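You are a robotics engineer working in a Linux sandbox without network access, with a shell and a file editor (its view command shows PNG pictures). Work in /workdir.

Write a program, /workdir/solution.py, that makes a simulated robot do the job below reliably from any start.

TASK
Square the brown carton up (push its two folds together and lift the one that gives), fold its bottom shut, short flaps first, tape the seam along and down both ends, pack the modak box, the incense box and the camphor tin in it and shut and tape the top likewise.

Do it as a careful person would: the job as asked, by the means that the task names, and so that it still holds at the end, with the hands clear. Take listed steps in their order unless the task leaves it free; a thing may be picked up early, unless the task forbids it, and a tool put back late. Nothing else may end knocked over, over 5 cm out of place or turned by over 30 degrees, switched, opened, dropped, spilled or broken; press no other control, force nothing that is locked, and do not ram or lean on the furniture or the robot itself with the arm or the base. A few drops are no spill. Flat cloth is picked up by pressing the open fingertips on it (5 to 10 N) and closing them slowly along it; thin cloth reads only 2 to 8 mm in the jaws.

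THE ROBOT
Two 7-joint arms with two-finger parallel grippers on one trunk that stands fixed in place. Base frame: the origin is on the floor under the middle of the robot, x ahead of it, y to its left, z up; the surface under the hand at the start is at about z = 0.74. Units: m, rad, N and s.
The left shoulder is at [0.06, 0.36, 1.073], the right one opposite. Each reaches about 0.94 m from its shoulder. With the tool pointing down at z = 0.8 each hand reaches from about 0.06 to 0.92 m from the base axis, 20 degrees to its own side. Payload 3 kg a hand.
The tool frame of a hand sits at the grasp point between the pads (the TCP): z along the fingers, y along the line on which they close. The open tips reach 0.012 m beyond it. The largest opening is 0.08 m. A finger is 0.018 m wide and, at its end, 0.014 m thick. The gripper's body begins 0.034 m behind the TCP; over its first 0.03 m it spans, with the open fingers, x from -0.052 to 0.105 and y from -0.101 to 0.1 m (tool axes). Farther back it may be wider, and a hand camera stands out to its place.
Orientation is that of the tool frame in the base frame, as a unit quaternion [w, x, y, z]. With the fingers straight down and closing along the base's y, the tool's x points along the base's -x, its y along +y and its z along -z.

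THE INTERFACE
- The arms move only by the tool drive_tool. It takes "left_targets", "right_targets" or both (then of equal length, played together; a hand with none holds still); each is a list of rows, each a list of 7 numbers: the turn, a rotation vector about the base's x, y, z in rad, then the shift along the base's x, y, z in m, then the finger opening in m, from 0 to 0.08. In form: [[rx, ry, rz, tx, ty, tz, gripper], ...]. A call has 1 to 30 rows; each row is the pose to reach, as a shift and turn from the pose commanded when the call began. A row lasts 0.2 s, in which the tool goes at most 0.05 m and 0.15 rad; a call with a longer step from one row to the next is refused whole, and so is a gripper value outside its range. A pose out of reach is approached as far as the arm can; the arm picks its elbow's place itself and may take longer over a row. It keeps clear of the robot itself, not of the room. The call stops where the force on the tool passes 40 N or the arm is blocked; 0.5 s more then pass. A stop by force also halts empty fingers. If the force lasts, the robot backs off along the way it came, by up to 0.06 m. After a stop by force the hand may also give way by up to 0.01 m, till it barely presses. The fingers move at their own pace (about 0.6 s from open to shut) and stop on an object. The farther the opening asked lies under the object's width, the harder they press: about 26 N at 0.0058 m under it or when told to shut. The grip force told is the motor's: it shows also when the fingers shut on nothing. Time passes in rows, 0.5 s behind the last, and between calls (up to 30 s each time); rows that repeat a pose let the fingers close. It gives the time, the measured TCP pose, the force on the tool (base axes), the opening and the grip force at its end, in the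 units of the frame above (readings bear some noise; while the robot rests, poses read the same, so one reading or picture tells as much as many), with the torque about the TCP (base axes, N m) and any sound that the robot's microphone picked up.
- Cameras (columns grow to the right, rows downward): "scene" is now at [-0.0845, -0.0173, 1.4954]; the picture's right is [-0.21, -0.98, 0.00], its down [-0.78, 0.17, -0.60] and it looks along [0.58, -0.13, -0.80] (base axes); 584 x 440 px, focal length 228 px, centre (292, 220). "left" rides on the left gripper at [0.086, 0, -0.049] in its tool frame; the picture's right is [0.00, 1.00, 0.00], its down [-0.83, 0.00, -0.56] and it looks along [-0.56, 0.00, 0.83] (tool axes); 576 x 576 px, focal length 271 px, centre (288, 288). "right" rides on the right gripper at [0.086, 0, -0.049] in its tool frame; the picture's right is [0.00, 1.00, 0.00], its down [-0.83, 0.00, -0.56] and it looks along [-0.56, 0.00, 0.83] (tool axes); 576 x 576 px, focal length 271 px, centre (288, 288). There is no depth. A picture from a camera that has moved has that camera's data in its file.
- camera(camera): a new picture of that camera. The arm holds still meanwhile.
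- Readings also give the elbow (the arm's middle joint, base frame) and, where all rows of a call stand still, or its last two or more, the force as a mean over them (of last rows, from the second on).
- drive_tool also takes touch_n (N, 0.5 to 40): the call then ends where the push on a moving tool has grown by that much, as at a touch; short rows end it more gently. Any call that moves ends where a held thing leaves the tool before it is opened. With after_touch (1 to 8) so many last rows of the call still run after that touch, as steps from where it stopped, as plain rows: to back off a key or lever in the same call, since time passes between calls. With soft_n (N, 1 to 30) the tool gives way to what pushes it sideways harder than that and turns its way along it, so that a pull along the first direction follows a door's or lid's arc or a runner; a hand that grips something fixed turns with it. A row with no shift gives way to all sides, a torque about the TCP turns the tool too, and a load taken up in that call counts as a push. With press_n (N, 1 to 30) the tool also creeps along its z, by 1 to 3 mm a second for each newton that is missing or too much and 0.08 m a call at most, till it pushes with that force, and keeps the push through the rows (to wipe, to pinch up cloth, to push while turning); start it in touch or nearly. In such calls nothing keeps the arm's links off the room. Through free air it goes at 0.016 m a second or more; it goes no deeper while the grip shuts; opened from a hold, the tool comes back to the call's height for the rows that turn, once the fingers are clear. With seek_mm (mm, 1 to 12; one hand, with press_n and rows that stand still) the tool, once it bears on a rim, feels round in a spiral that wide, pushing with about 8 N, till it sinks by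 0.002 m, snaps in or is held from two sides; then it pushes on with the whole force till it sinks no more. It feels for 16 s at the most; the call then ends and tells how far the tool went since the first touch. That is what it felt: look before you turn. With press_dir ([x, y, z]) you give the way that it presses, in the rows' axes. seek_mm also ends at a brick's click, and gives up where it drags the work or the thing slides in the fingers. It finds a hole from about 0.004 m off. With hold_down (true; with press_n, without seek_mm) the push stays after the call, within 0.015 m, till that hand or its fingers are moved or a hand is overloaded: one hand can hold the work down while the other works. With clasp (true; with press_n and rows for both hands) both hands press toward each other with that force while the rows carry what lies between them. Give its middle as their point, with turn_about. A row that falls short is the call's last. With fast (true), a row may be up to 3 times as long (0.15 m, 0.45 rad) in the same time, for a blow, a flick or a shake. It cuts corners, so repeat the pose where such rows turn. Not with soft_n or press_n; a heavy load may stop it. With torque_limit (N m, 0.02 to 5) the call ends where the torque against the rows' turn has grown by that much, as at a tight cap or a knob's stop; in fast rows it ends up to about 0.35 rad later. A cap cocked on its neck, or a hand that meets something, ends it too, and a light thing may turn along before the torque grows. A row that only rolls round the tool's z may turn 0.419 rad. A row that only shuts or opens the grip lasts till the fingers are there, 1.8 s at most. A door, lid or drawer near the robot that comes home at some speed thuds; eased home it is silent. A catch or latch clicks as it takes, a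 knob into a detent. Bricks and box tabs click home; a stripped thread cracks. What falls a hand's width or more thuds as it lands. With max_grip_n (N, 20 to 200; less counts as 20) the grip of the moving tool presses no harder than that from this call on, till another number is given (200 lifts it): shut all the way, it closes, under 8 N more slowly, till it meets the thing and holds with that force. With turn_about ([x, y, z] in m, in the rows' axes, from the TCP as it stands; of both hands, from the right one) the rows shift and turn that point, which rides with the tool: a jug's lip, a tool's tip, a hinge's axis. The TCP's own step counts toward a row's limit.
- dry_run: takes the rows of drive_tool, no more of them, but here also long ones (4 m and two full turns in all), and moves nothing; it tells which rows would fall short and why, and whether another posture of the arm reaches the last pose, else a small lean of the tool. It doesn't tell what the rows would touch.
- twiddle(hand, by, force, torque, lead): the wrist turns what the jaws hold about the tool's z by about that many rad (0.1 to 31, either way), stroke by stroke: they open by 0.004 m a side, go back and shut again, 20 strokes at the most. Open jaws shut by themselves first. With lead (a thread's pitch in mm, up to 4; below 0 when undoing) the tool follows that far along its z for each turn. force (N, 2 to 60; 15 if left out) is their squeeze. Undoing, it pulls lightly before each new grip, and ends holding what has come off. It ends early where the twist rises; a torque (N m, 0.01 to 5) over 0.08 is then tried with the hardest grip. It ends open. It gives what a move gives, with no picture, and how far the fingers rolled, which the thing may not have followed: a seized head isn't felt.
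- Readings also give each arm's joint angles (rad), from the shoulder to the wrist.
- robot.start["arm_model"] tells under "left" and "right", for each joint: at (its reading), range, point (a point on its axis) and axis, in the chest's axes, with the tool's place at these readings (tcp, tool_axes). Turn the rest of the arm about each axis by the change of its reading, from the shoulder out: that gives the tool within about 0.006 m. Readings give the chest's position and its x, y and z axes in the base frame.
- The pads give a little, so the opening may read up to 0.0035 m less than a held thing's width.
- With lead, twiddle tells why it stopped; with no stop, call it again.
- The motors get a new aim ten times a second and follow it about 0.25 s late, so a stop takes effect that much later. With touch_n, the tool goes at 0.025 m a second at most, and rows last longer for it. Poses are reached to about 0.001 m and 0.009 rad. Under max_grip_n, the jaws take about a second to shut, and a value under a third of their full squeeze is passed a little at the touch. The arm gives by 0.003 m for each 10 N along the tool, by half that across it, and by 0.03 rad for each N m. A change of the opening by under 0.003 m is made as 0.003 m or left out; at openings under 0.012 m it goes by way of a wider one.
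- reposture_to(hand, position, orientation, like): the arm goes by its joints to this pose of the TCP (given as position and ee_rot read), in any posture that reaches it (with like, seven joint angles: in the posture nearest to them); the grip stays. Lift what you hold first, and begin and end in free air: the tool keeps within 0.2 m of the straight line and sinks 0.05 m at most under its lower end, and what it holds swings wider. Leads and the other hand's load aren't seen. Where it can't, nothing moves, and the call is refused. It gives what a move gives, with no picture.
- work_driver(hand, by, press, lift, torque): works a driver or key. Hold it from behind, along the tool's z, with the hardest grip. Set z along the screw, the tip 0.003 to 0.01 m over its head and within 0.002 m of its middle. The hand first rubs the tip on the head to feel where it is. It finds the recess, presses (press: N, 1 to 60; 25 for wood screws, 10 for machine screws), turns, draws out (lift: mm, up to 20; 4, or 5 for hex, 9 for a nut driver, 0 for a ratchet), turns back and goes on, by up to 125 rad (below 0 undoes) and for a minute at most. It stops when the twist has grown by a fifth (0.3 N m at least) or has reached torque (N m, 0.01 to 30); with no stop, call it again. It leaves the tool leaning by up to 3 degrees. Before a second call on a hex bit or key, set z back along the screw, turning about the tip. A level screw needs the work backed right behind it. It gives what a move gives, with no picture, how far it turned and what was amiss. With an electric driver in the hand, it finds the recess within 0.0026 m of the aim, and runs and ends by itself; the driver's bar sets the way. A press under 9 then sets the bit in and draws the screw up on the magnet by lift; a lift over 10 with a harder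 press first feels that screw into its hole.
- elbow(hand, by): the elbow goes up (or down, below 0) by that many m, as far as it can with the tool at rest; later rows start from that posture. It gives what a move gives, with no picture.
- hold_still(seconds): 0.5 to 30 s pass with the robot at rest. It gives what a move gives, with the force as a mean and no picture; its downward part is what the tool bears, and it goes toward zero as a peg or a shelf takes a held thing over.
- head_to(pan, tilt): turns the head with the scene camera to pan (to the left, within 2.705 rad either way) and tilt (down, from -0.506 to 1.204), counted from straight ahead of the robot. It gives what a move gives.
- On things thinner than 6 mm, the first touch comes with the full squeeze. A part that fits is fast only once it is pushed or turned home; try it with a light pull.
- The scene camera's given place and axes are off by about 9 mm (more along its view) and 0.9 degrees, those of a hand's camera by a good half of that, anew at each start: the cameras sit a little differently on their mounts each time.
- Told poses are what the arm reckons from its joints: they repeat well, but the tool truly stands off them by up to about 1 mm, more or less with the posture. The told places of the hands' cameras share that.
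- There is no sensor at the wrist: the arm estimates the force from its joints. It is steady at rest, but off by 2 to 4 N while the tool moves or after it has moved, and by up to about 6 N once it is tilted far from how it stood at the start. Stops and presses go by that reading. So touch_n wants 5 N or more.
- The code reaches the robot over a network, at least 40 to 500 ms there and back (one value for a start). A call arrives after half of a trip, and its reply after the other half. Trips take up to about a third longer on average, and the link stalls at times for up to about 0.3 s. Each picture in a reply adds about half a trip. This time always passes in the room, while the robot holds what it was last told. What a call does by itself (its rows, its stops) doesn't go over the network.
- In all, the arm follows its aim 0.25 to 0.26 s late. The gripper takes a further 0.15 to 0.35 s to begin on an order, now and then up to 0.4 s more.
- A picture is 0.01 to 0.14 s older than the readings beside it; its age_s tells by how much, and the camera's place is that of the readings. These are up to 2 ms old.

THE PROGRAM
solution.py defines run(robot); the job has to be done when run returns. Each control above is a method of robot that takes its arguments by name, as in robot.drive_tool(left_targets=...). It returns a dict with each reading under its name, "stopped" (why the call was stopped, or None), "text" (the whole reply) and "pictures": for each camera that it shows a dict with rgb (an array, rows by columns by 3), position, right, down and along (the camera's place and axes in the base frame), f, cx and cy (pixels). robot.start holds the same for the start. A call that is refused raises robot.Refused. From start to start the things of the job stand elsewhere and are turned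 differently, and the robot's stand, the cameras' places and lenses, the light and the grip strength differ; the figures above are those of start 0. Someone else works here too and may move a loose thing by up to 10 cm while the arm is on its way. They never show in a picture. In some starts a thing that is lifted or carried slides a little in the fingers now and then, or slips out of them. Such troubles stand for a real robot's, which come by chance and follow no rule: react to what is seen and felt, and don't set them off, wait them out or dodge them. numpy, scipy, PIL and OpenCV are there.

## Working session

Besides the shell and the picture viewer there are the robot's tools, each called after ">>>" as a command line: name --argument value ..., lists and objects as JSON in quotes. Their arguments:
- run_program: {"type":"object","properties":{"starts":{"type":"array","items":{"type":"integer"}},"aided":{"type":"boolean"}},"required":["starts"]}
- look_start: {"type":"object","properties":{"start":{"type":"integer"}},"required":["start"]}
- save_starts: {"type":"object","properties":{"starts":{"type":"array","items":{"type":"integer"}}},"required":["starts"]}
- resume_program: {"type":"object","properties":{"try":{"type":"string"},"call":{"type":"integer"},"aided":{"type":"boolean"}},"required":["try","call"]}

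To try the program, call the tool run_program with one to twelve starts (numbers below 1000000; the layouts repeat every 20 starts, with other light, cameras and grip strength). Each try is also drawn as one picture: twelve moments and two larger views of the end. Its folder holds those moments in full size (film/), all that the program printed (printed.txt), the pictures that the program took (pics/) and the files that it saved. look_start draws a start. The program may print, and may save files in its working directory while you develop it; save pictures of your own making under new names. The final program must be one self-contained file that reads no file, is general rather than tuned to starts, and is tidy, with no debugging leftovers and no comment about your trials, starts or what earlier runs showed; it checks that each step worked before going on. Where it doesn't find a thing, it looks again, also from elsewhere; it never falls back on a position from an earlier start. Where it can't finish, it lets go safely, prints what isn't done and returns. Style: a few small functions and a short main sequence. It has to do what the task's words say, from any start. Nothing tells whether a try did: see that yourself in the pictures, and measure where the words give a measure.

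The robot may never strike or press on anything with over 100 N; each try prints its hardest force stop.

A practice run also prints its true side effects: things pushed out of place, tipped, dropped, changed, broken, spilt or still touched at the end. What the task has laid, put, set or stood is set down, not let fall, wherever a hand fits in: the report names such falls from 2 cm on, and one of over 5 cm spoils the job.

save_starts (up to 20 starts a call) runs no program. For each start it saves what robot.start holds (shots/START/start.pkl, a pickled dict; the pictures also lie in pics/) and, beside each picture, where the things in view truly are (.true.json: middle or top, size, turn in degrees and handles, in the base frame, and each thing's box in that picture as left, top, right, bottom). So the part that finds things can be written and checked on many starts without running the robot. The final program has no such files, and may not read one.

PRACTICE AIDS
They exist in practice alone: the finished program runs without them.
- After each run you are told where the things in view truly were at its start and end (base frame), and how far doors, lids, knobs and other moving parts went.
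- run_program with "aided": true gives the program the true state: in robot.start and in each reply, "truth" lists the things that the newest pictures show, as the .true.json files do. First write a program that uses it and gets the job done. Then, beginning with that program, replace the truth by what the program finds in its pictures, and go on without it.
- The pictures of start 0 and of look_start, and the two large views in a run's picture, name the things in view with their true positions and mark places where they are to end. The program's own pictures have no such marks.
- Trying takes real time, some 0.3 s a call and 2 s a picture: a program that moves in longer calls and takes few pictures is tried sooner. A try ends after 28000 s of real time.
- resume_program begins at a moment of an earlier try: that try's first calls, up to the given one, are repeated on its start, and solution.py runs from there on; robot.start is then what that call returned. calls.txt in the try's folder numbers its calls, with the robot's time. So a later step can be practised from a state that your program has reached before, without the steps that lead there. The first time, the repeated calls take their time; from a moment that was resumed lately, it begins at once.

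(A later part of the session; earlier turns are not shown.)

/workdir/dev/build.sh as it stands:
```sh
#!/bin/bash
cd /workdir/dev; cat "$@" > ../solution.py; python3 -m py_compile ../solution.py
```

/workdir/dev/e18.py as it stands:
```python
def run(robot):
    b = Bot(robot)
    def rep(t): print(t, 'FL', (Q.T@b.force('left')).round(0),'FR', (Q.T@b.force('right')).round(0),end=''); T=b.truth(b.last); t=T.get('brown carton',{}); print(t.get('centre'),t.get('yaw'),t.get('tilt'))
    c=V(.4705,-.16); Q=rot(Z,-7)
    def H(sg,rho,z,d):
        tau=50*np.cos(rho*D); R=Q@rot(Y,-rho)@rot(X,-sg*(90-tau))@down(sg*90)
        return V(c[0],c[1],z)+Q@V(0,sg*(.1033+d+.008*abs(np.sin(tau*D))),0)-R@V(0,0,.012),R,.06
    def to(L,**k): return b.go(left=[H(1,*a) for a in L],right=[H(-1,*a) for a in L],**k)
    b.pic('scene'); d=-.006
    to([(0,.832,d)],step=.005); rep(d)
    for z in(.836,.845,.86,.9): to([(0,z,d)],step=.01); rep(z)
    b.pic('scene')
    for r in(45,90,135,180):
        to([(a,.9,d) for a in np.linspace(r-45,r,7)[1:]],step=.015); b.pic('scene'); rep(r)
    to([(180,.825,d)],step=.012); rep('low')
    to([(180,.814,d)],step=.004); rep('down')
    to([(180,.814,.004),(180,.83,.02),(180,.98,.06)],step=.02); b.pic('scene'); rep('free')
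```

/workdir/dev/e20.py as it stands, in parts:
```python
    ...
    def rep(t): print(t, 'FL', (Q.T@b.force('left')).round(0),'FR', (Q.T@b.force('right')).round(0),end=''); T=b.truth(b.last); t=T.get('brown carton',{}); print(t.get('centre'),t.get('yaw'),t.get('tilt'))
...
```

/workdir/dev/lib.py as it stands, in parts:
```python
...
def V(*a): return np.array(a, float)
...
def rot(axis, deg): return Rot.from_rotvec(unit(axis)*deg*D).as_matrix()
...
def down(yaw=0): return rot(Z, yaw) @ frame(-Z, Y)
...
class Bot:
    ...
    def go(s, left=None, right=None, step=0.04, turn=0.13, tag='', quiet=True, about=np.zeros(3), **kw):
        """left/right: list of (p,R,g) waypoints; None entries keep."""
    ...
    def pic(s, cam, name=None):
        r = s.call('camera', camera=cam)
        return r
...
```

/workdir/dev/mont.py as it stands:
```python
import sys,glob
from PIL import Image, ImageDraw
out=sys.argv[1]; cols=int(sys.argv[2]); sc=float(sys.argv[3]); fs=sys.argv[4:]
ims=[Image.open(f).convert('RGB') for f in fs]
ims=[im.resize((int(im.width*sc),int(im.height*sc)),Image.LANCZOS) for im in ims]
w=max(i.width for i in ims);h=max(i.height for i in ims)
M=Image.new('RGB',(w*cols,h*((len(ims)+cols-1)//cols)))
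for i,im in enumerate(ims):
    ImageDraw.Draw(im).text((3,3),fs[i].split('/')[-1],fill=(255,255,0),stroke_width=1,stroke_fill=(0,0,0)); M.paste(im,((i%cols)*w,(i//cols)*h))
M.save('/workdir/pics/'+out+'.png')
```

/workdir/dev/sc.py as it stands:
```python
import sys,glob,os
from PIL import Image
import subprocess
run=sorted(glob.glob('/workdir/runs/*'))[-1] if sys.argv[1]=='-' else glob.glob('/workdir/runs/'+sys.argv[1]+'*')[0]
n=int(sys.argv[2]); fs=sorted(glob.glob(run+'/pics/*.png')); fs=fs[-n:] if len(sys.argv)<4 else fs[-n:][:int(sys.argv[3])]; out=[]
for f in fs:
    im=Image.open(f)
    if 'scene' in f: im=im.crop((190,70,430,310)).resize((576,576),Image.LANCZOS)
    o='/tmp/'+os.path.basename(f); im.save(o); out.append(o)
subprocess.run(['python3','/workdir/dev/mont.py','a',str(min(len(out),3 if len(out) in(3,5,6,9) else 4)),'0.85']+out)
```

>>> resume_program --try "032_start15" --call 155 --aided true

```text
start 15: the program ran to its end; ended at 395 s after 18 calls; force stops 1, the hardest at 62 N; side effects: none; picture: runs/037_start15/film.png
truly, at the start (base frame, m): modak box middle [0.37, 0.11, 0.76], turned -90.0 degrees; brown carton inside top [0.417, -0.13, 0.813], turned -90.0 degrees; incense box middle [0.47, 0.11, 0.755], turned -90.0 degrees; camphor tin middle [0.57, 0.11, 0.757], turned -90.0 degrees; carton leaflet middle [0.76, -0.18, 0.873], turned -90.0 degrees; brown carton back top flap middle [0.543, -0.27, 0.751], turned to 0.0 degrees (shut 90.0, open 0.0); brown carton back wall middle [0.46, -0.27, 0.751], turned to 178.0 degrees (shut 90.0, open 0.0); brown carton front top flap middle [0.543, -0.13, 0.742], turned to 0.0 degrees (shut 90.0, open 0.0); red tape gun middle [0.47, -0.5, 0.769], turned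 10.0 degrees; brown carton left top flap middle [0.539, -0.1, 0.748], turned to 0.0 degrees (shut 90.0, open 0.0); brown carton back bottom flap middle [0.376, -0.27, 0.751], turned to 0.0 degrees (shut 90.0, open 0.0); brown carton left wall middle [0.46, -0.1, 0.748], turned to 2.0 degrees (shut 90.0, open 0.0); brown carton front bottom flap middle [0.376, -0.13, 0.742], turned to 0.0 degrees (shut 90.0, open 0.0); brown carton left bottom flap middle [0.38, -0.1, 0.748], turned to 0.0 degrees (shut 90.0, open 0.0)
truly, at the end (base frame, m): brown carton middle [0.543, -0.164, 0.79], turned -95.0 degrees; modak box middle [0.37, 0.11, 0.76], turned -90.0 degrees; brown carton inside top [0.472, -0.158, 0.748], turned -95.0 degrees; incense box middle [0.47, 0.11, 0.755], turned -90.0 degrees; camphor tin middle [0.57, 0.11, 0.757], turned -90.0 degrees; brown carton right top flap middle [0.462, -0.258, 0.87], turned to 1.3 degrees (shut 90.0, open 0.0); brown carton left top flap middle [0.48, -0.069, 0.867], turned to 22.1 degrees (shut 90.0, open 0.0); brown carton right wall middle [0.462, -0.259, 0.79], turned to 90.1 degrees (shut 90.0, open 0.0); brown carton left wall middle [0.481, -0.056, 0.79], turned to 90.1 degrees (shut 90.0, open 0.0); brown carton back top flap middle [0.401, -0.151, 0.874], turned to 1.2 degrees (shut 90.0, open 0.0); brown carton front top flap middle [0.544, -0.164, 0.874], turned to -0.9 degrees (shut 90.0, open 0.0); red tape gun middle [0.471, -0.5, 0.769], turned 10.0 degrees; brown carton left bottom flap middle [0.478, -0.091, 0.746], turned to 89.8 degrees (shut 90.0, open 0.0); brown carton back wall middle [0.4, -0.15, 0.79], turned to 89.9 degrees (shut 90.0, open 0.0); brown carton front bottom flap middle [0.508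, -0.161, 0.742], turned to 90.2 degrees (shut 90.0, open 0.0); brown carton back bottom flap middle [0.436, -0.154, 0.742], turned to 90.1 degrees (shut 90.0, open 0.0)
truly, parts that move: brown carton back top flap turns from 90 (shut) to 0 (open) degrees: 0 at the start, 0 to 1.4 on the way, 1.2 at the end; brown carton back wall turns from 90 (shut) to 0 (open) degrees: 178 at the start, 89.9 to 178 on the way, 89.9 at the end; brown carton front top flap turns from 90 (shut) to 0 (open) degrees: 0 at the start, -1 to 0 on the way, -0.9 at the end; brown carton left top flap turns from 90 (shut) to 0 (open) degrees: 0 at the start, -1.1 to 47.8 on the way, 22.1 at the end; brown carton back bottom flap turns from 90 (shut) to 0 (open) degrees: 0 at the start, 0 to 90.2 on the way, 90.1 at the end; brown carton left wall turns from 90 (shut) to 0 (open) degrees: 2 at the start, 2 to 90.1 on the way, 90.1 at the end; brown carton front bottom flap turns from 90 (shut) to 0 (open) degrees: 0 at the start, 0 to 90.3 on the way, 90.2 at the end; brown carton left bottom flap turns from 90 (shut) to 0 (open) degrees: 0 at the start, 0 to 90 on the way, 89.8 at the end
grip FL [-2. 10.  2.] FR [-4. -9.  0.][0.4, -0.152, 0.859] -97.0 90
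up FL [-2.  8. -0.] FR [-3. -7. -2.][0.401, -0.166, 0.941] -87.0 90
45 FL [-2.  8. -1.] FR [-4. -7. -1.][0.397, -0.165, 0.881] -86.0 45
90 FL [-3.  9. -1.] FR [-4. -9. -1.][0.436, -0.163, 0.837] -87.0 0
135 FL [-1.  9. -1.] FR [-3. -8. -2.]None None None
180 FL [-1.  2.  1.] FR [-3. -1. -1.]None None None
swap FL [-1.  1. -1.] FR [-4.  1. -1.]None None None
swap FL [-1.  1.  2.] FR [-4.  2. -1.]None None None
[14]  t=385.9 stop=stopped in row 3 (left hand): the force on the tool passed its limit at 62 N (the readings are from after the stop); the commanded pose is now the measured one
    l p=[ 0.4688 -0.0428  0.9115] err=[ 4.3  3.1 63.3] rerr=2.6 F=[-5.2  0.9 -2.6] T=[-0.24, -0.36, 0.34] w=0.0598 g=0.3 q=[ 1.99  0.93 -1.41  2.3   1.89  1.27 -1.95]
    r p=[ 0.4771 -0.2742  0.8959] err=[ 0.7 -2.5 53.9] rerr=0.4 F=[-1.4  1.  -2.6] T=[0.09, 0.0, 0.02] w=0.0 g=25.6 q=[ 0.04  0.37 -0.3   2.4   1.28  1.6   0.34]
    >> stops so far: 3, the hardest at 62 N | stopped in row 3 (left hand): the force on the tool passed its limit at 62 N (the readings are from after the stop); the commanded pose is now the measured one
low FL [-5.  1. -3.] FR [-1.  1. -3.][0.545, -0.17, 0.803] -95.0 94
down FL [ 0.  2. 28.] FR [-6. -9. 11.][0.543, -0.164, 0.79] -95.0 90
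free FL [-2.  1.  1.] FR [-2.  1. -1.][0.543, -0.164, 0.79] -95.0 90
```

```bash
cd /workdir/dev; python sc.py - 6
```

```text
(no output)
```

View /workdir/pics/a.png

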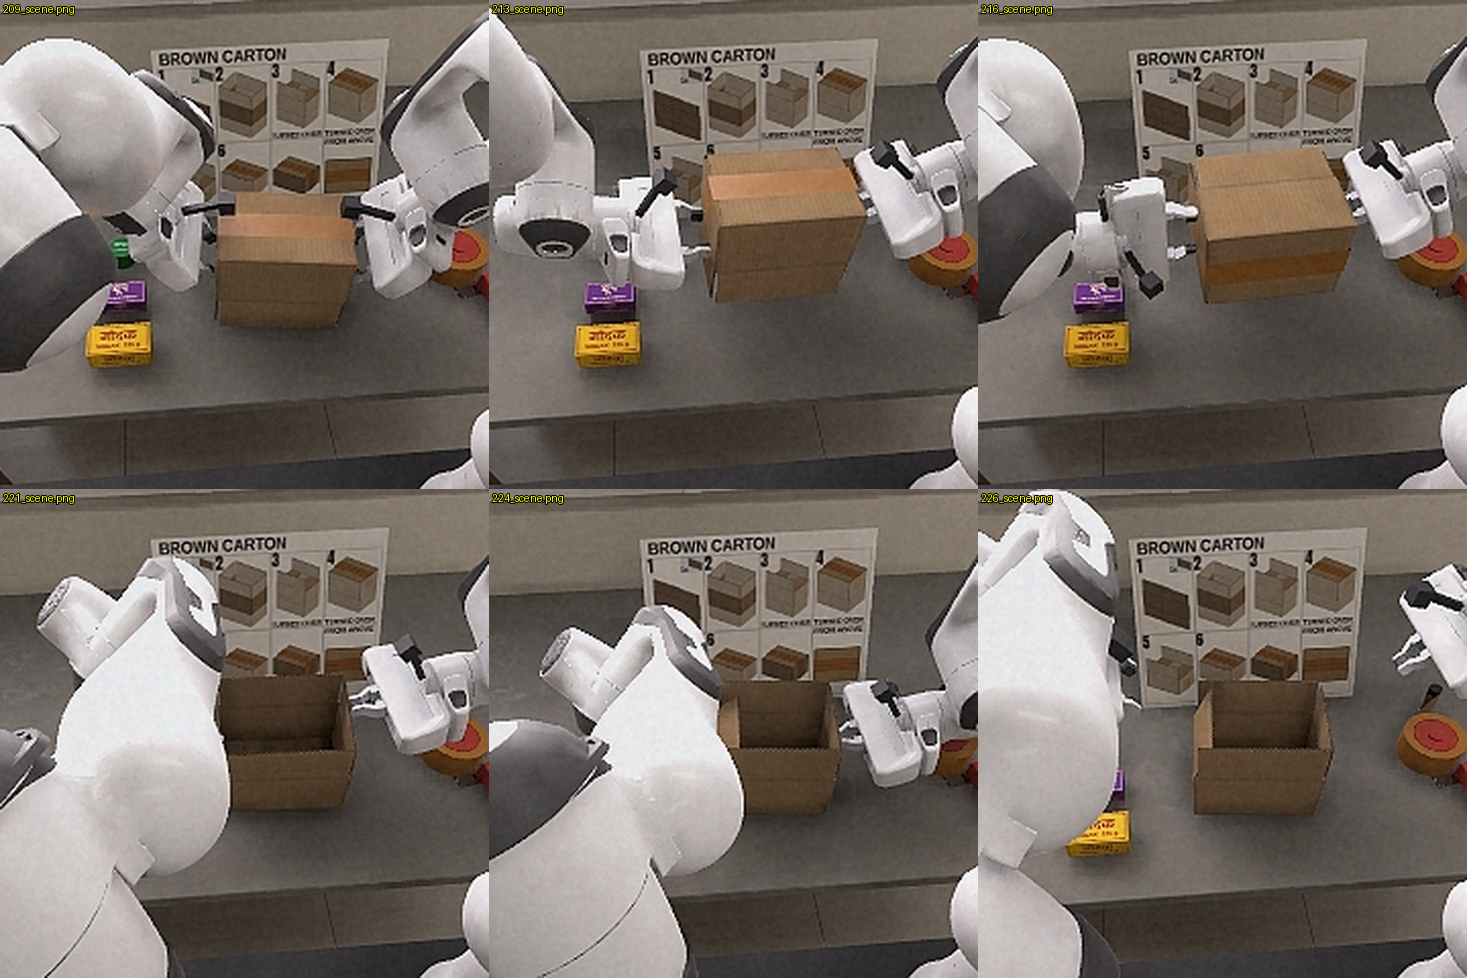

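```bash
cd /workdir/dev; head -3 e18.py | sed 's/t=T.get(.brown carton.,{}); print(.*/print([(T[n]["centre"]) for n in ("brown carton left wall","brown carton right wall") if n in T])/' > e20.py; cat >> e20.py <<'EOF'
    c=V(.4705,-.16); Q=rot(Z,-7)
    def H(sg,rho,tau,z,d,g):
        R=Q@rot(Y,-rho)@rot(X,-sg*(90-tau))@down(sg*90)
        return V(c[0],c[1],z)+Q@V(0,sg*(.1033+d+.0105*abs(np.sin(tau*D))),0)-R@V(0,0,.0107),R,g
    def to(L,**k): return b.go(left=[H(1,0,tl,z-dz,d,0.) for r,tr,tl,z,d,dz in L],right=[H(-1,r,tr,z,d,.06) for r,tr,tl,z,d,dz in L],about=V(0,0,.0107),**k)
    b.pic('scene'); d=-.005; z=.838; zz=.92
    to([(0,12,25,z,.015,-.004)]); to([(0,12,25,z,d,-.004)],step=.005); rep('grip')
    Q=rot(Z,3); to([(0,12,25,zz,d,-.004),(0,0,25,zz,d,.005)],step=.015); rep('up'); b.pic('scene')
    for r in(45,90,135,180):
        to([(a,0,25,zz,d,.005) for a in np.linspace(r-45,r,7)[1:]],step=.015); rep(r)
        if r==90: b.pic('scene')
    to([(180,0,11,zz,d,.005)]); rep('swap'); to([(180,-53,11,zz,d,.005)]); rep('swap'); b.pic('scene')
    to([(180,-53,11,.83,d,.005)],step=.012); rep('low')
    to([(180,-53,11,.812,d,.005)],step=.004); rep('down'); b.pic('scene')
    to([(180,-53,11,.812,.004,.005),(180,-50,20,.84,.03,0),(180,-50,45,.98,.08,0)],step=.02); b.pic('scene'); rep('free')
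EOF
./build.sh lib.py e20.py
```

```text
(no output)
```

>>> resume_program --try "032_start15" --call 155 --aided true

```text
start 15: the program ran to its end; ended at 394 s after 18 calls; force stops 0; side effects: none; picture: runs/038_start15/film.png
truly, at the start (base frame, m): modak box middle [0.37, 0.11, 0.76], turned -90.0 degrees; brown carton inside top [0.417, -0.13, 0.813], turned -90.0 degrees; incense box middle [0.47, 0.11, 0.755], turned -90.0 degrees; camphor tin middle [0.57, 0.11, 0.757], turned -90.0 degrees; carton leaflet middle [0.76, -0.18, 0.873], turned -90.0 degrees; brown carton back top flap middle [0.543, -0.27, 0.751], turned to 0.0 degrees (shut 90.0, open 0.0); brown carton back wall middle [0.46, -0.27, 0.751], turned to 178.0 degrees (shut 90.0, open 0.0); brown carton front top flap middle [0.543, -0.13, 0.742], turned to 0.0 degrees (shut 90.0, open 0.0); red tape gun middle [0.47, -0.5, 0.769], turned 10.0 degrees; brown carton left top flap middle [0.539, -0.1, 0.748], turned to 0.0 degrees (shut 90.0, open 0.0); brown carton back bottom flap middle [0.376, -0.27, 0.751], turned to 0.0 degrees (shut 90.0, open 0.0); brown carton left wall middle [0.46, -0.1, 0.748], turned to 2.0 degrees (shut 90.0, open 0.0); brown carton front bottom flap middle [0.376, -0.13, 0.742], turned to 0.0 degrees (shut 90.0, open 0.0); brown carton left bottom flap middle [0.38, -0.1, 0.748], turned to 0.0 degrees (shut 90.0, open 0.0)
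truly, at the end (base frame, m): brown carton middle [0.542, -0.157, 0.79], turned -87.0 degrees; modak box middle [0.37, 0.11, 0.76], turned -90.0 degrees; incense box middle [0.47, 0.11, 0.755], turned -90.0 degrees; camphor tin middle [0.57, 0.11, 0.757], turned -90.0 degrees; brown carton left top flap middle [0.465, -0.058, 0.87], turned to -1.1 degrees (shut 90.0, open 0.0); brown carton right top flap middle [0.476, -0.262, 0.87], turned to 1.5 degrees (shut 90.0, open 0.0); brown carton right wall middle [0.475, -0.262, 0.79], turned to 90.1 degrees (shut 90.0, open 0.0); brown carton left wall middle [0.465, -0.059, 0.79], turned to 90.1 degrees (shut 90.0, open 0.0); brown carton front top flap middle [0.543, -0.157, 0.874], turned to -0.9 degrees (shut 90.0, open 0.0); brown carton back top flap middle [0.399, -0.164, 0.874], turned to 1.1 degrees (shut 90.0, open 0.0); red tape gun middle [0.471, -0.5, 0.769], turned 10.0 degrees; brown carton left bottom flap middle [0.467, -0.095, 0.746], turned to 89.8 degrees (shut 90.0, open 0.0); brown carton back wall middle [0.399, -0.164, 0.79], turned to 89.9 degrees (shut 90.0, open 0.0); brown carton front bottom flap middle [0.507, -0.159, 0.742], turned to 90.2 degrees (shut 90.0, open 0.0); brown carton back bottom flap middle [0.434, -0.162, 0.742], turned to 90.0 degrees (shut 90.0, open 0.0); carton leaflet middle [0.76, -0.18, 0.873], turned -90.0 degrees
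truly, parts that move: brown carton back top flap turns from 90 (shut) to 0 (open) degrees: 0 at the start, 0 to 1.1 on the way, 1.1 at the end; brown carton back wall turns from 90 (shut) to 0 (open) degrees: 178 at the start, 89.9 to 178 on the way, 89.9 at the end; brown carton front top flap turns from 90 (shut) to 0 (open) degrees: 0 at the start, -1 to 0 on the way, -0.9 at the end; brown carton left top flap turns from 90 (shut) to 0 (open) degrees: 0 at the start, -1.1 to 0 on the way, -1.1 at the end; brown carton back bottom flap turns from 90 (shut) to 0 (open) degrees: 0 at the start, 0 to 90.2 on the way, 90 at the end; brown carton left wall turns from 90 (shut) to 0 (open) degrees: 2 at the start, 2 to 90.1 on the way, 90.1 at the end; brown carton front bottom flap turns from 90 (shut) to 0 (open) degrees: 0 at the start, 0 to 90.3 on the way, 90.2 at the end; brown carton left bottom flap turns from 90 (shut) to 0 (open) degrees: 0 at the start, 0 to 90 on the way, 89.8 at the end
grip FL [-2. 12.  1.] FR [ -5. -10.   0.][[0.485, -0.059, 0.859], [0.459, -0.261, 0.859]]
up FL [-2. 11.  1.] FR [-5. -9. -1.][[0.468, -0.058, 0.94], [0.476, -0.262, 0.942]]
45 FL [-1. 12.  0.] FR [ -5. -11.  -1.][[0.452, -0.059, 0.935], [0.461, -0.262, 0.935]]
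90 FL [-2. 13.  0.] FR [ -3. -10.  -1.][[0.445, -0.059, 0.918], [0.455, -0.263, 0.919]]
135 FL [-2. 12.  0.] FR [ -3. -10.  -4.][[0.451, -0.059, 0.903], [0.461, -0.262, 0.904]]
180 FL [-1. 12.  1.] FR [ -2. -10.  -2.][[0.466, -0.058, 0.896], [0.477, -0.262, 0.898]]
swap FL [-2. 12. -0.] FR [ -3. -11.  -2.][[0.467, -0.058, 0.896], [0.477, -0.262, 0.898]]
swap FL [-2. 11. -1.] FR [ -2. -11.   0.][[0.466, -0.058, 0.896], [0.475, -0.261, 0.891]]
low FL [-3. 10.  0.] FR [ -3. -10.   0.][[0.466, -0.058, 0.807], [0.476, -0.261, 0.802]]
down FL [-3. 11.  6.] FR [ -1. -10.  -0.][[0.466, -0.059, 0.79], [0.475, -0.262, 0.79]]
free FL [-1. -1. -1.] FR [-3. -0. -1.][[0.465, -0.059, 0.79], [0.475, -0.262, 0.79]]
```

```bash
cd /workdir; ls; ls dev runs | head -100; cat dev/lib.py
```

```text
__pycache__
dev
pics
runs
shots
solution.py
start0
summ.py
dev:
build.sh
caps.py
e1.py
e10.py
e11.py
e12.py
e13.py
e14.py
e15.py
e16.py
e17.py
e18.py
e19.py
e2.py
e20.py
e3.py
e4.py
e5.py
e6.py
e7.py
e8.py
e9.py
geo.py
k2.py
k3.py
k4.py
k5.py
kin.py
layouts.py
lib.py
mont.py
sc.py

runs:
002_start15
003_start15
004_start15
005_start15
006_start15
007_start15
008_start15
009_start15
010_start15
011_start15
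012_start15
013_start15
014_start15
015_start15
016_start15
017_start15
018_start15
019_start15
020_start15
021_start15
022_start15
023_start15
024_start15
025_start15
026_start15
027_start15
028_start15
029_start15
030_start15
031_start15
032_start15
033_start15
034_start15
035_start15
036_start15
037_start15
038_start15
import numpy as np, json, pickle
from scipy.spatial.transform import Rotation as Rot
from PIL import Image
np.set_printoptions(precision=4, suppress=True, linewidth=200)
X, Y, Z = np.eye(3)
D = np.pi/180
def V(*a): return np.array(a, float)
def unit(v): return np.asarray(v, float)/np.linalg.norm(v)
def rot(axis, deg): return Rot.from_rotvec(unit(axis)*deg*D).as_matrix()
def frame(z, y):
    z = unit(z); y = unit(y - z*np.dot(y, z)); return np.column_stack([np.cross(y, z), y, z])
def down(yaw=0): return rot(Z, yaw) @ frame(-Z, Y)
def rv(R): return Rot.from_matrix(R).as_rotvec()
class Bot:
    def __init__(s, robot):
        s.r = robot; s.last = robot.start; s.cmd = {}; s.n = 0; s.gun = False
        for h in ('left', 'right'):
            s.cmd[h] = [*s.pose(h), min(.08, max(0, s.last[h+'_gripper_width']))]
            if s.last[h+'_grasp_force'] > 3: s.cmd[h][2] = 0.0
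    def pose(s, h):
        q = s.last[h+'_ee_rot']
        return np.array(s.last[h+'_position']), Rot.from_quat([*q[1:], q[0]]).as_matrix()
    def force(s, h): return np.array(s.last[h+'_contact_force'])
    def sync(s, h): s.cmd[h][:2] = s.pose(h)
    def show(s, tag='', hands=('left', 'right')):
        o = f'[{s.n}] {tag} t={s.last["clock"]:.1f} stop={s.last["stopped"]}'
        for h in hands:
            p, R = s.pose(h)
            o += f'\n    {h[0]} p={p} err={np.round((p-s.cmd[h][0])*1000,1)} rerr={np.linalg.norm(rv(R@s.cmd[h][1].T))/D:.1f} F={s.force(h)} T={s.last[h+"_ft_torque"]} w={s.last[h+"_gripper_width"]} g={s.last[h+"_grasp_force"]} q={np.round(s.last[h+"_joint angles"],2)}'
        print(o)
        ex = [l for l in s.last['text'].split('\n') if not l.startswith(('clock', 'left_', 'right_', 'chest', 'head pan', 'left joints allow', 'right joints allow'))]
        if ex: print('    >>', ' | '.join(ex)[:600])
    def call(s, name, **kw):
        s.n += 1
        r = getattr(s.r, name)(**kw)
        if 'left_position' in r: s.last = r
        return r
    def go(s, left=None, right=None, step=0.04, turn=0.13, tag='', quiet=True, about=np.zeros(3), **kw):
        """left/right: list of (p,R,g) waypoints; None entries keep."""
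        W = {h: w for h, w in (('left', left), ('right', right)) if w is not None}
        for h in W:
            if isinstance(W[h], tuple): W[h] = [W[h]]
        n = max(len(w) for w in W.values())
        cur = {h: list(s.cmd[h]) for h in W}; rows = {h: [] for h in W}
        for i in range(n):
            nxt = {}; k = 1
            for h in W:
                w = W[h][min(i, len(W[h])-1)]
                w = list(w)+[None]*(3-len(w))
                nxt[h] = [cur[h][j] if w[j] is None else w[j] for j in range(3)]
                k = max(k, int(np.ceil(np.linalg.norm(nxt[h][0]-cur[h][0])/step-1e-6)), int(np.ceil(np.linalg.norm(rv(nxt[h][1]@cur[h][1].T))/turn-1e-6)))
            for h in W:
                d = rv(nxt[h][1]@cur[h][1].T)
                for j in range(1, k+1):
                    Rj=Rot.from_rotvec(d*j/k).as_matrix()@cur[h][1]; rows[h].append([(cur[h][0]+cur[h][1]@about)*(1-j/k)+(nxt[h][0]+nxt[h][1]@about)*j/k-Rj@about, Rj, nxt[h][2]])
            cur = nxt
        N = len(next(iter(rows.values())))
        for a in range(0, N, 30):
            args = {h+'_targets': [[*map(float, rv(R@s.cmd[h][1].T)), *map(float, p-s.cmd[h][0]), float(g)] for p, R, g in rows[h][a:a+30]] for h in W}
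            r = s.call('drive_tool', **args, **kw)
            for h in W: s.cmd[h] = list(rows[h][a:a+30][-1])
            if not quiet or (r['stopped'] and 'touch_n' not in kw) or 'out of reach' in r['text']: s.show(tag, list(W))
            short = 'out of reach' in r['text']
            if r['stopped'] or short or 'press_n' in kw or 'soft_n' in kw:
                for h in W: s.sync(h)
            if r['stopped'] or short: return r['stopped'] or 'short'
    def pic(s, cam, name=None):
        r = s.call('camera', camera=cam)
        return r
    def truth(s, r, names=None):
        T = r.get('truth'); 
        if isinstance(T, dict): T = T.get('things')
        return {t['name']: t for t in (T or [])}
    def cam_pose(s, at, eye, right):
        a = unit(at-eye); r = unit(right - a*np.dot(a, right)); d = np.cross(a, r)
        C = np.column_stack([r, d, a]); Ct = np.column_stack([V(0,1,0), V(-.8272,0,-.5619), V(-.5619,0,.8272)])
        R = C@Ct.T
        return eye - R@V(.086, 0, -.049), R
    def tr(s, r=None, tag=''):
        T = s.truth(r or s.last); o = []
        for n, t in T.items():
            if 'now' in t: o.append(f"{''.join(w[0] for w in n.split()[2:])}={t['now']:.0f}")
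        for n in ('brown carton',)+(('red tape gun',) if s.gun else ()):
            if n in T: t = T[n]; o.append(f"| {n[-6:]} {t['centre']} y{t['yaw']} t{t['tilt']}")
        for n in ('brown carton back wall',):
            if n in T: o.append(f"bwp {T[n]['pivot']}")
        if 'brown carton inside' in T: o.append(f"in {T['brown carton inside']['top']}")
        print('    TR', tag, ' '.join(o)); return T
    def box(s, pic=True):
        """carton centre (xy) and yaw from the truth; yaw 0 = long axis along y"""
        r = s.pic('scene') if pic else s.last
        T = s.truth(r); W = {n.split()[2]: V(*t['centre']) for n, t in T.items() if n.endswith(' wall')}
        if 'brown carton' in T: W['front'] = V(*T['brown carton']['centre'])
        ds = [(W[a]-W[b], k) for a, b, k in (('left', 'right', 0), ('back', 'front', 90)) if a in W and b in W]
        d, k = ds[0]; a, b = ('left', 'right') if k == 0 else ('back', 'front')
        yaw = (np.arctan2(d[1], d[0])/D-90+k+120) % 180-120
        return (W[a]+W[b])/2, yaw
```

```bash
cd /workdir/dev; for f in e2 e6 e7 e8 e9 e11; do echo "#### $f"; cat $f.py; done
```

```text
#### e2
def run(robot):
    b = Bot(robot)
    x=.46; R=down(-90); g=.05; z0=.754
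    b.go(left=[(V(x,.15,1.0),R,g),(V(x,-.012,.85),),(V(x,-.012,z0),)], right=[(V(x,-.39,1.0),R,g),(V(x,-.39,.85),),(V(x,-.39,z0),)], quiet=True)
    b.pic('right')
    def rep(t): print(t, 'FR', b.force('right'),'FL', b.force('left'),end=''); b.tr()
    b.go(right=(V(x,-.368,z0),), left=(V(x,-.032,z0),), step=.005, quiet=True)
    b.go(right=(V(x,-.370,z0),), left=(V(x,-.0315,z0),), step=.005, quiet=True)
    b.go(right=(V(x,-.3695,z0),), left=(V(x,-.031,z0),), step=.005, quiet=True)
    def poses(th, yB, sq=0., back=0.):
        t=th*D; u=V(0,-np.cos(t),np.sin(t)); n=V(0,np.sin(t),np.cos(t))
        B=V(x,yB,.744); C=B-V(0,.2,0)+.14*u
        pr=C+V(0,-.009-.0035*np.sin(t)+sq-back,.005-.012*min(1,max(0,th-30)/50))
        phi=np.clip((th-35)*.7,0,40); Rl=rot(X,-phi)@R
        h=np.clip((th-35)/55,0,1)*.032
        corner=B+u*h/np.sin(t)+n*.0035*min(1,th/35)+V(0,0,-.002)
        pl=corner-Rl@V(-.009,0,.012)+V(0,-sq,0)
        return (pl,Rl),(pr,R)
    def to(L,**k):
        P=[poses(*a) for a in L]
        b.go(left=[p[0] for p in P], right=[p[1] for p in P], step=.006, quiet=True, **k)
    to([(2,-.03,.0115)]); rep('sq')
    to([(a,-.03,.0115) for a in (3,4,5,6,8,10)]); rep(10)
    to([(a,-.03-(a-10)*.00133,.0115*max(0.1,1-(a-10)/20)) for a in range(13,35,3)]); rep(34)
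    for A in (50,66,78,90):
        to([(a,-.062-(a-34)*.001,0.001) for a in range(A-8,A+1,4)]); rep(A)
    b.pic('scene')
    for k in (.005,.01,.02,.04,.07):
        to([(90,-.118,0,k)]); rep('rel')
    b.call('hold_still',seconds=10); rep('wait')
    b.pic('scene')
#### e6
def run(robot):
    b = Bot(robot)
    def rep(t): print(t, 'FL', b.force('left'),b.last['left_gripper_width'],end=''); b.tr()
    G=lambda a: rot(Y,a)@rot(Z,-25)@frame(X,Z)
    R=G(30); p=V(.411,-.255,.838)-.058*(rot(Y,30)@X); pa=p-V(0,0,.006)
    b.go(right=[(b.cmd['right'][0]+V(0,0,.1),),(V(.45,-.62,1.1),)])
    b.go(left=[(b.cmd['left'][0]+V(0,.02,.2),),(V(.33,-.15,1.02),G(60),.08),(pa-.06*R[:,2]+V(0,0,.05),R),(pa-.05*R[:,2],)])
    b.pic('left')
    b.go(left=(pa,),step=.015); rep('at')
    b.go(left=[(None,None,0.04),(p,None,0.02),(None,None,0.)]); b.go(left=(None,None,0.)); rep('shut'); b.pic('left')
    b.go(left=[(p+V(0,0,.04),),(V(.40,-.23,.97),G(55)),(V(.50,-.2,1.02),G(90))],step=.02,turn=.08); rep('up'); b.pic('scene'); rep('')
    b.go(left=(V(.50,-.2,.966),),step=.008); rep('down'); b.pic('scene'); rep('')
#### e7
def run(robot):
    b = Bot(robot)
    def rep(t): print(t, 'FL', b.force('left'),'FR', b.force('right'),b.last['left_gripper_width'],b.last['right_gripper_width'],end=''); b.tr()
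    b.go(left=[(b.cmd['left'][0]+V(0,0,.004),),(None,None,.03),(None,),(None,),(None,),(b.cmd['left'][0]+V(0,.02,.05),)]); rep('free')
    RL=rot(X,-30)@down(-90); RR=rot(X,30)@down(90)
    pl=V(.5,-.178,.968); pr=V(.402,-.239,.968)
    b.go(left=[(pl+V(0,.02,.04),RL)],right=[(V(.42,-.45,1.1),down(0),.03),(V(.40,-.35,1.05),RR),(pr+V(0,-.02,.04),)])
    b.go(left=(pl,),right=(pr,),step=.01); b.go(left=(None,None,0.),right=(None,None,0.)); rep('grip')
    def P(th):
        d=.14*V(np.sin(th*D)-np.sin(43*D),np.cos(43*D)-np.cos(th*D),0)
        return pl+d*V(.3,.7,0)+V(0,0,.004), pr-d*V(.7,.3,0)+V(0,0,.004)
    th=43
    for T in (70,90,110,130,140):
        L=[P(a) for a in np.linspace(th,T,6)]; th=T
        b.go(left=[(l[0],) for l in L],right=[(l[1],) for l in L],step=.006); rep(T)
    b.pic('scene')
    L=[P(a) for a in np.linspace(th,95,8)]
    b.go(left=[(l[0],) for l in L],right=[(l[1],) for l in L],step=.006); rep(95)
    b.go(right=[(None,None,.04),(None,),(None,),(None,),(b.cmd['right'][0]+V(0,-.03,.06),)]); rep('free'); b.pic('scene')
#### e8
def run(robot):
    b = Bot(robot)
    def rep(t): print(t, 'FL', b.force('left'),'FR', b.force('right'),end=''); b.tr()
    b.go(left=[(None,None,.04),(None,),(None,),(None,),(b.cmd['left'][0]+V(0,.03,.08),)]); rep('free')
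    C=V(.445,-.183,.903); Q=rot(Z,2.2)
    def P(s,d,h,t=42,x=-.02): # s=+1 left
        return C+Q@V(x,s*d,h), Q@rot(X,-s*t)@down(0), 0.
    b.go(left=[P(1,.14,.14),P(1,.125,.05)],right=[P(-1,.14,.14),P(-1,.125,.05)])
    def arc(th,r):
        t=th*D; return .1-r*np.sin(t)+.014*np.cos(t), r*np.cos(t)+.014*np.sin(t)
    def to(L):
        b.go(left=[P(1,*arc(*a)) for a in L],right=[P(-1,*arc(*a)) for a in L],step=.01)
    to([(0,.045),(15,.045),(30,.045)]); rep(30)
    to([(45,.04),(60,.04)]); rep(60)
    to([(75,.035),(90,.035)]); rep(90); b.pic('scene')
    b.go(left=P(1,.12,.07),right=P(-1,.12,.07),step=.015); rep('rel')
    b.go(left=P(1,*arc(60,.04)),right=P(-1,*arc(60,.04)),step=.015)
    to([(75,.035),(90,.035),(105,.032),(120,.03)]); rep(120)
    to([(135,.03)]); rep(135); b.pic('scene')
    b.go(left=P(1,.12,.07),right=P(-1,.12,.07),step=.015); rep('rel');b.pic('scene')
#### e9
def run(robot):
    b = Bot(robot)
    def rep(t): print(t, 'FL', b.force('left'),'FR', b.force('right'),end=''); b.tr()
    C=V(.444,-.183,.907); Q=rot(Z,2.4)
    def P(x,y,h,R,g=None): return C+Q@V(x,y,h)-Q@R@V(0,0,.012),Q@R,g   # fingertip
    A=rot(Y,5)@down(0); B=rot(Y,20)@rot(X,35)@down(179)
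    b.go(left=[(b.cmd['left'][0]+V(0,.02,.1),)],right=[(b.cmd['right'][0]+V(0,-.02,.1),),P(.1,-.2,.16,down(90)),P(.14,-.15,.14,B)])
    b.go(left=P(-.03,0,.12,A,.08)); b.go(left=P(-.03,0,-.01,A),step=.015)
    b.go(left=P(-.03,0,-.04,A),step=.004,touch_n=14); rep('hold'); print(b.pose('left')[0]-C)
    def arc(th,r):
        t=th*D; return .072-r*np.sin(t)+.012*np.cos(t), r*np.cos(t)+.003*np.sin(t)
    def to(L): return b.go(right=[P(arc(*a)[0],-.07,arc(*a)[1],B) for a in L],step=.01)
    b.go(right=[P(.11,-.07,.1,B),P(.10,-.07,.055,B)])
    to([(0,.055),(15,.052),(35,.048)]); rep(35)
    b.go(left=P(-.035,0,-.002,A),step=.01)
    to([(45,.045),(60,.04)]); rep(60)
    b.go(left=[P(-.035,.02,.03,A),P(-.035,.05,.09,A),P(-.04,.12,.12,A)]); rep('left off')
    to([(75,.037),(88,.035)]); rep(88)
    b.go(right=P(.037,-.07,-.01,B),step=.003,touch_n=14); rep('press'); print(b.pose('right')[0]-C)
    A2=rot(X,-15)@down(-90); y=.04
    b.go(left=[P(-.04,.12,.12,A2),P(-.05,y,.1,A2),P(-.05,y,.055,A2)])
    def arc2(th,r):
        t=th*D; return P(-.072+r*np.sin(t)-.002*np.cos(t)+.04,y,r*np.cos(t)+.003*np.sin(t),A2)
    b.go(left=[arc2(*a) for a in [(0,.055),(15,.051),(30,.046),(45,.04)]],step=.01); rep('45')
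    b.go(left=[arc2(*a) for a in [(60,.036),(75,.033),(88,.032)]],step=.01); rep('88'); b.pic('scene')
    b.go(right=[P(.05,-.08,.06,B),P(.1,-.2,.2,down(90))]); rep('off'); b.pic('scene')
    b.go(left=P(0,y,.09,A2),step=.015); rep('free'); b.pic('scene')
#### e11
def run(robot):
    b = Bot(robot)
    def rep(t): print(t, 'FL', b.force('left'),'FR', b.force('right'),end=''); b.tr()
    C=V(.444,-.183,.907); Q=rot(Z,2.4)
    def P(x,y,h,R,g=None): return C+Q@V(x,y,h)-Q@R@V(0,0,.012),Q@R,g   # fingertip
    A=rot(Y,5)@down(0); B=rot(Y,35)@rot(X,10)@down(179); A2=down(-90)
    b.go(left=[(b.cmd['left'][0]+V(0,.02,.1),),P(-.072,.05,.12,A2,.03)],right=[(b.cmd['right'][0]+V(0,-.02,.1),),(V(.5,-.5,1.1),down(60))])
    b.go(left=P(-.072,.0,.045,A2),step=.02); b.go(left=(None,None,0.)); b.go(left=P(-.072,0,.05,A2))
    C=V(.45,-.16,.907); Q=rot(Z,-40)
    b.go(left=P(-.072,0,.05,A2),step=.02,turn=.08); b.go(left=P(-.072,0,.045,A2)); b.go(left=[(None,None,.03)]); b.go(left=[P(-.072,0,.12,A2),P(-.072,.2,.15,A2)])
    c,yaw=b.box(); print(c,yaw); C=V(c[0],c[1],.907); Q=rot(Z,yaw)
    b.go(left=P(-.03,0,.12,A,.08),right=[P(.16,-.1,.14,B)]); b.go(left=P(-.03,0,-.027,A),step=.012); rep('hold')
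    def arc(th,r):
        t=th*D; return .072-r*np.sin(t)+.012*np.cos(t), r*np.cos(t)+.003*np.sin(t)
    yb=-.04
    def to(L): return b.go(right=[P(arc(*a)[0],yb,arc(*a)[1],B) for a in L],step=.01)
    b.go(right=[P(.11,yb,.1,B),P(.10,yb,.055,B)])
    to([(0,.055),(15,.052),(35,.048)]); rep(35)
    b.go(left=P(-.035,0,-.002,A),step=.01)
    to([(45,.045),(60,.04)]); rep(60)
    b.go(left=[P(-.035,.02,.03,A),P(-.035,.05,.09,A),P(-.04,.12,.12,A)]); rep('left off')
    to([(75,.037),(88,.035)]); b.go(right=P(.037,yb,-.005,B),step=.01); rep(88)
    A2=rot(X,-25)@down(-90); y=.05
    b.go(left=[P(-.04,.12,.12,A2),P(-.05,y,.1,A2),P(-.05,y,.055,A2)])
    def arc2(th,r):
        t=th*D; return P(-.072+r*np.sin(t)-.002*np.cos(t)+.04,y,r*np.cos(t)+.003*np.sin(t),A2)
    b.go(left=[arc2(*a) for a in [(0,.055),(15,.051),(30,.046),(45,.04)]],step=.01); rep('45')
    b.go(left=[arc2(*a) for a in [(60,.036),(75,.033),(88,.032),(100,.032)]],step=.01); rep('88')
    b.go(right=[P(.05,yb,.06,B),P(.1,-.2,.2,down(90))]); rep('off')
    b.go(left=[P(0,y,.09,A2),P(-.05,.25,.15,A2)],step=.03); rep('free'); print(b.box())
```

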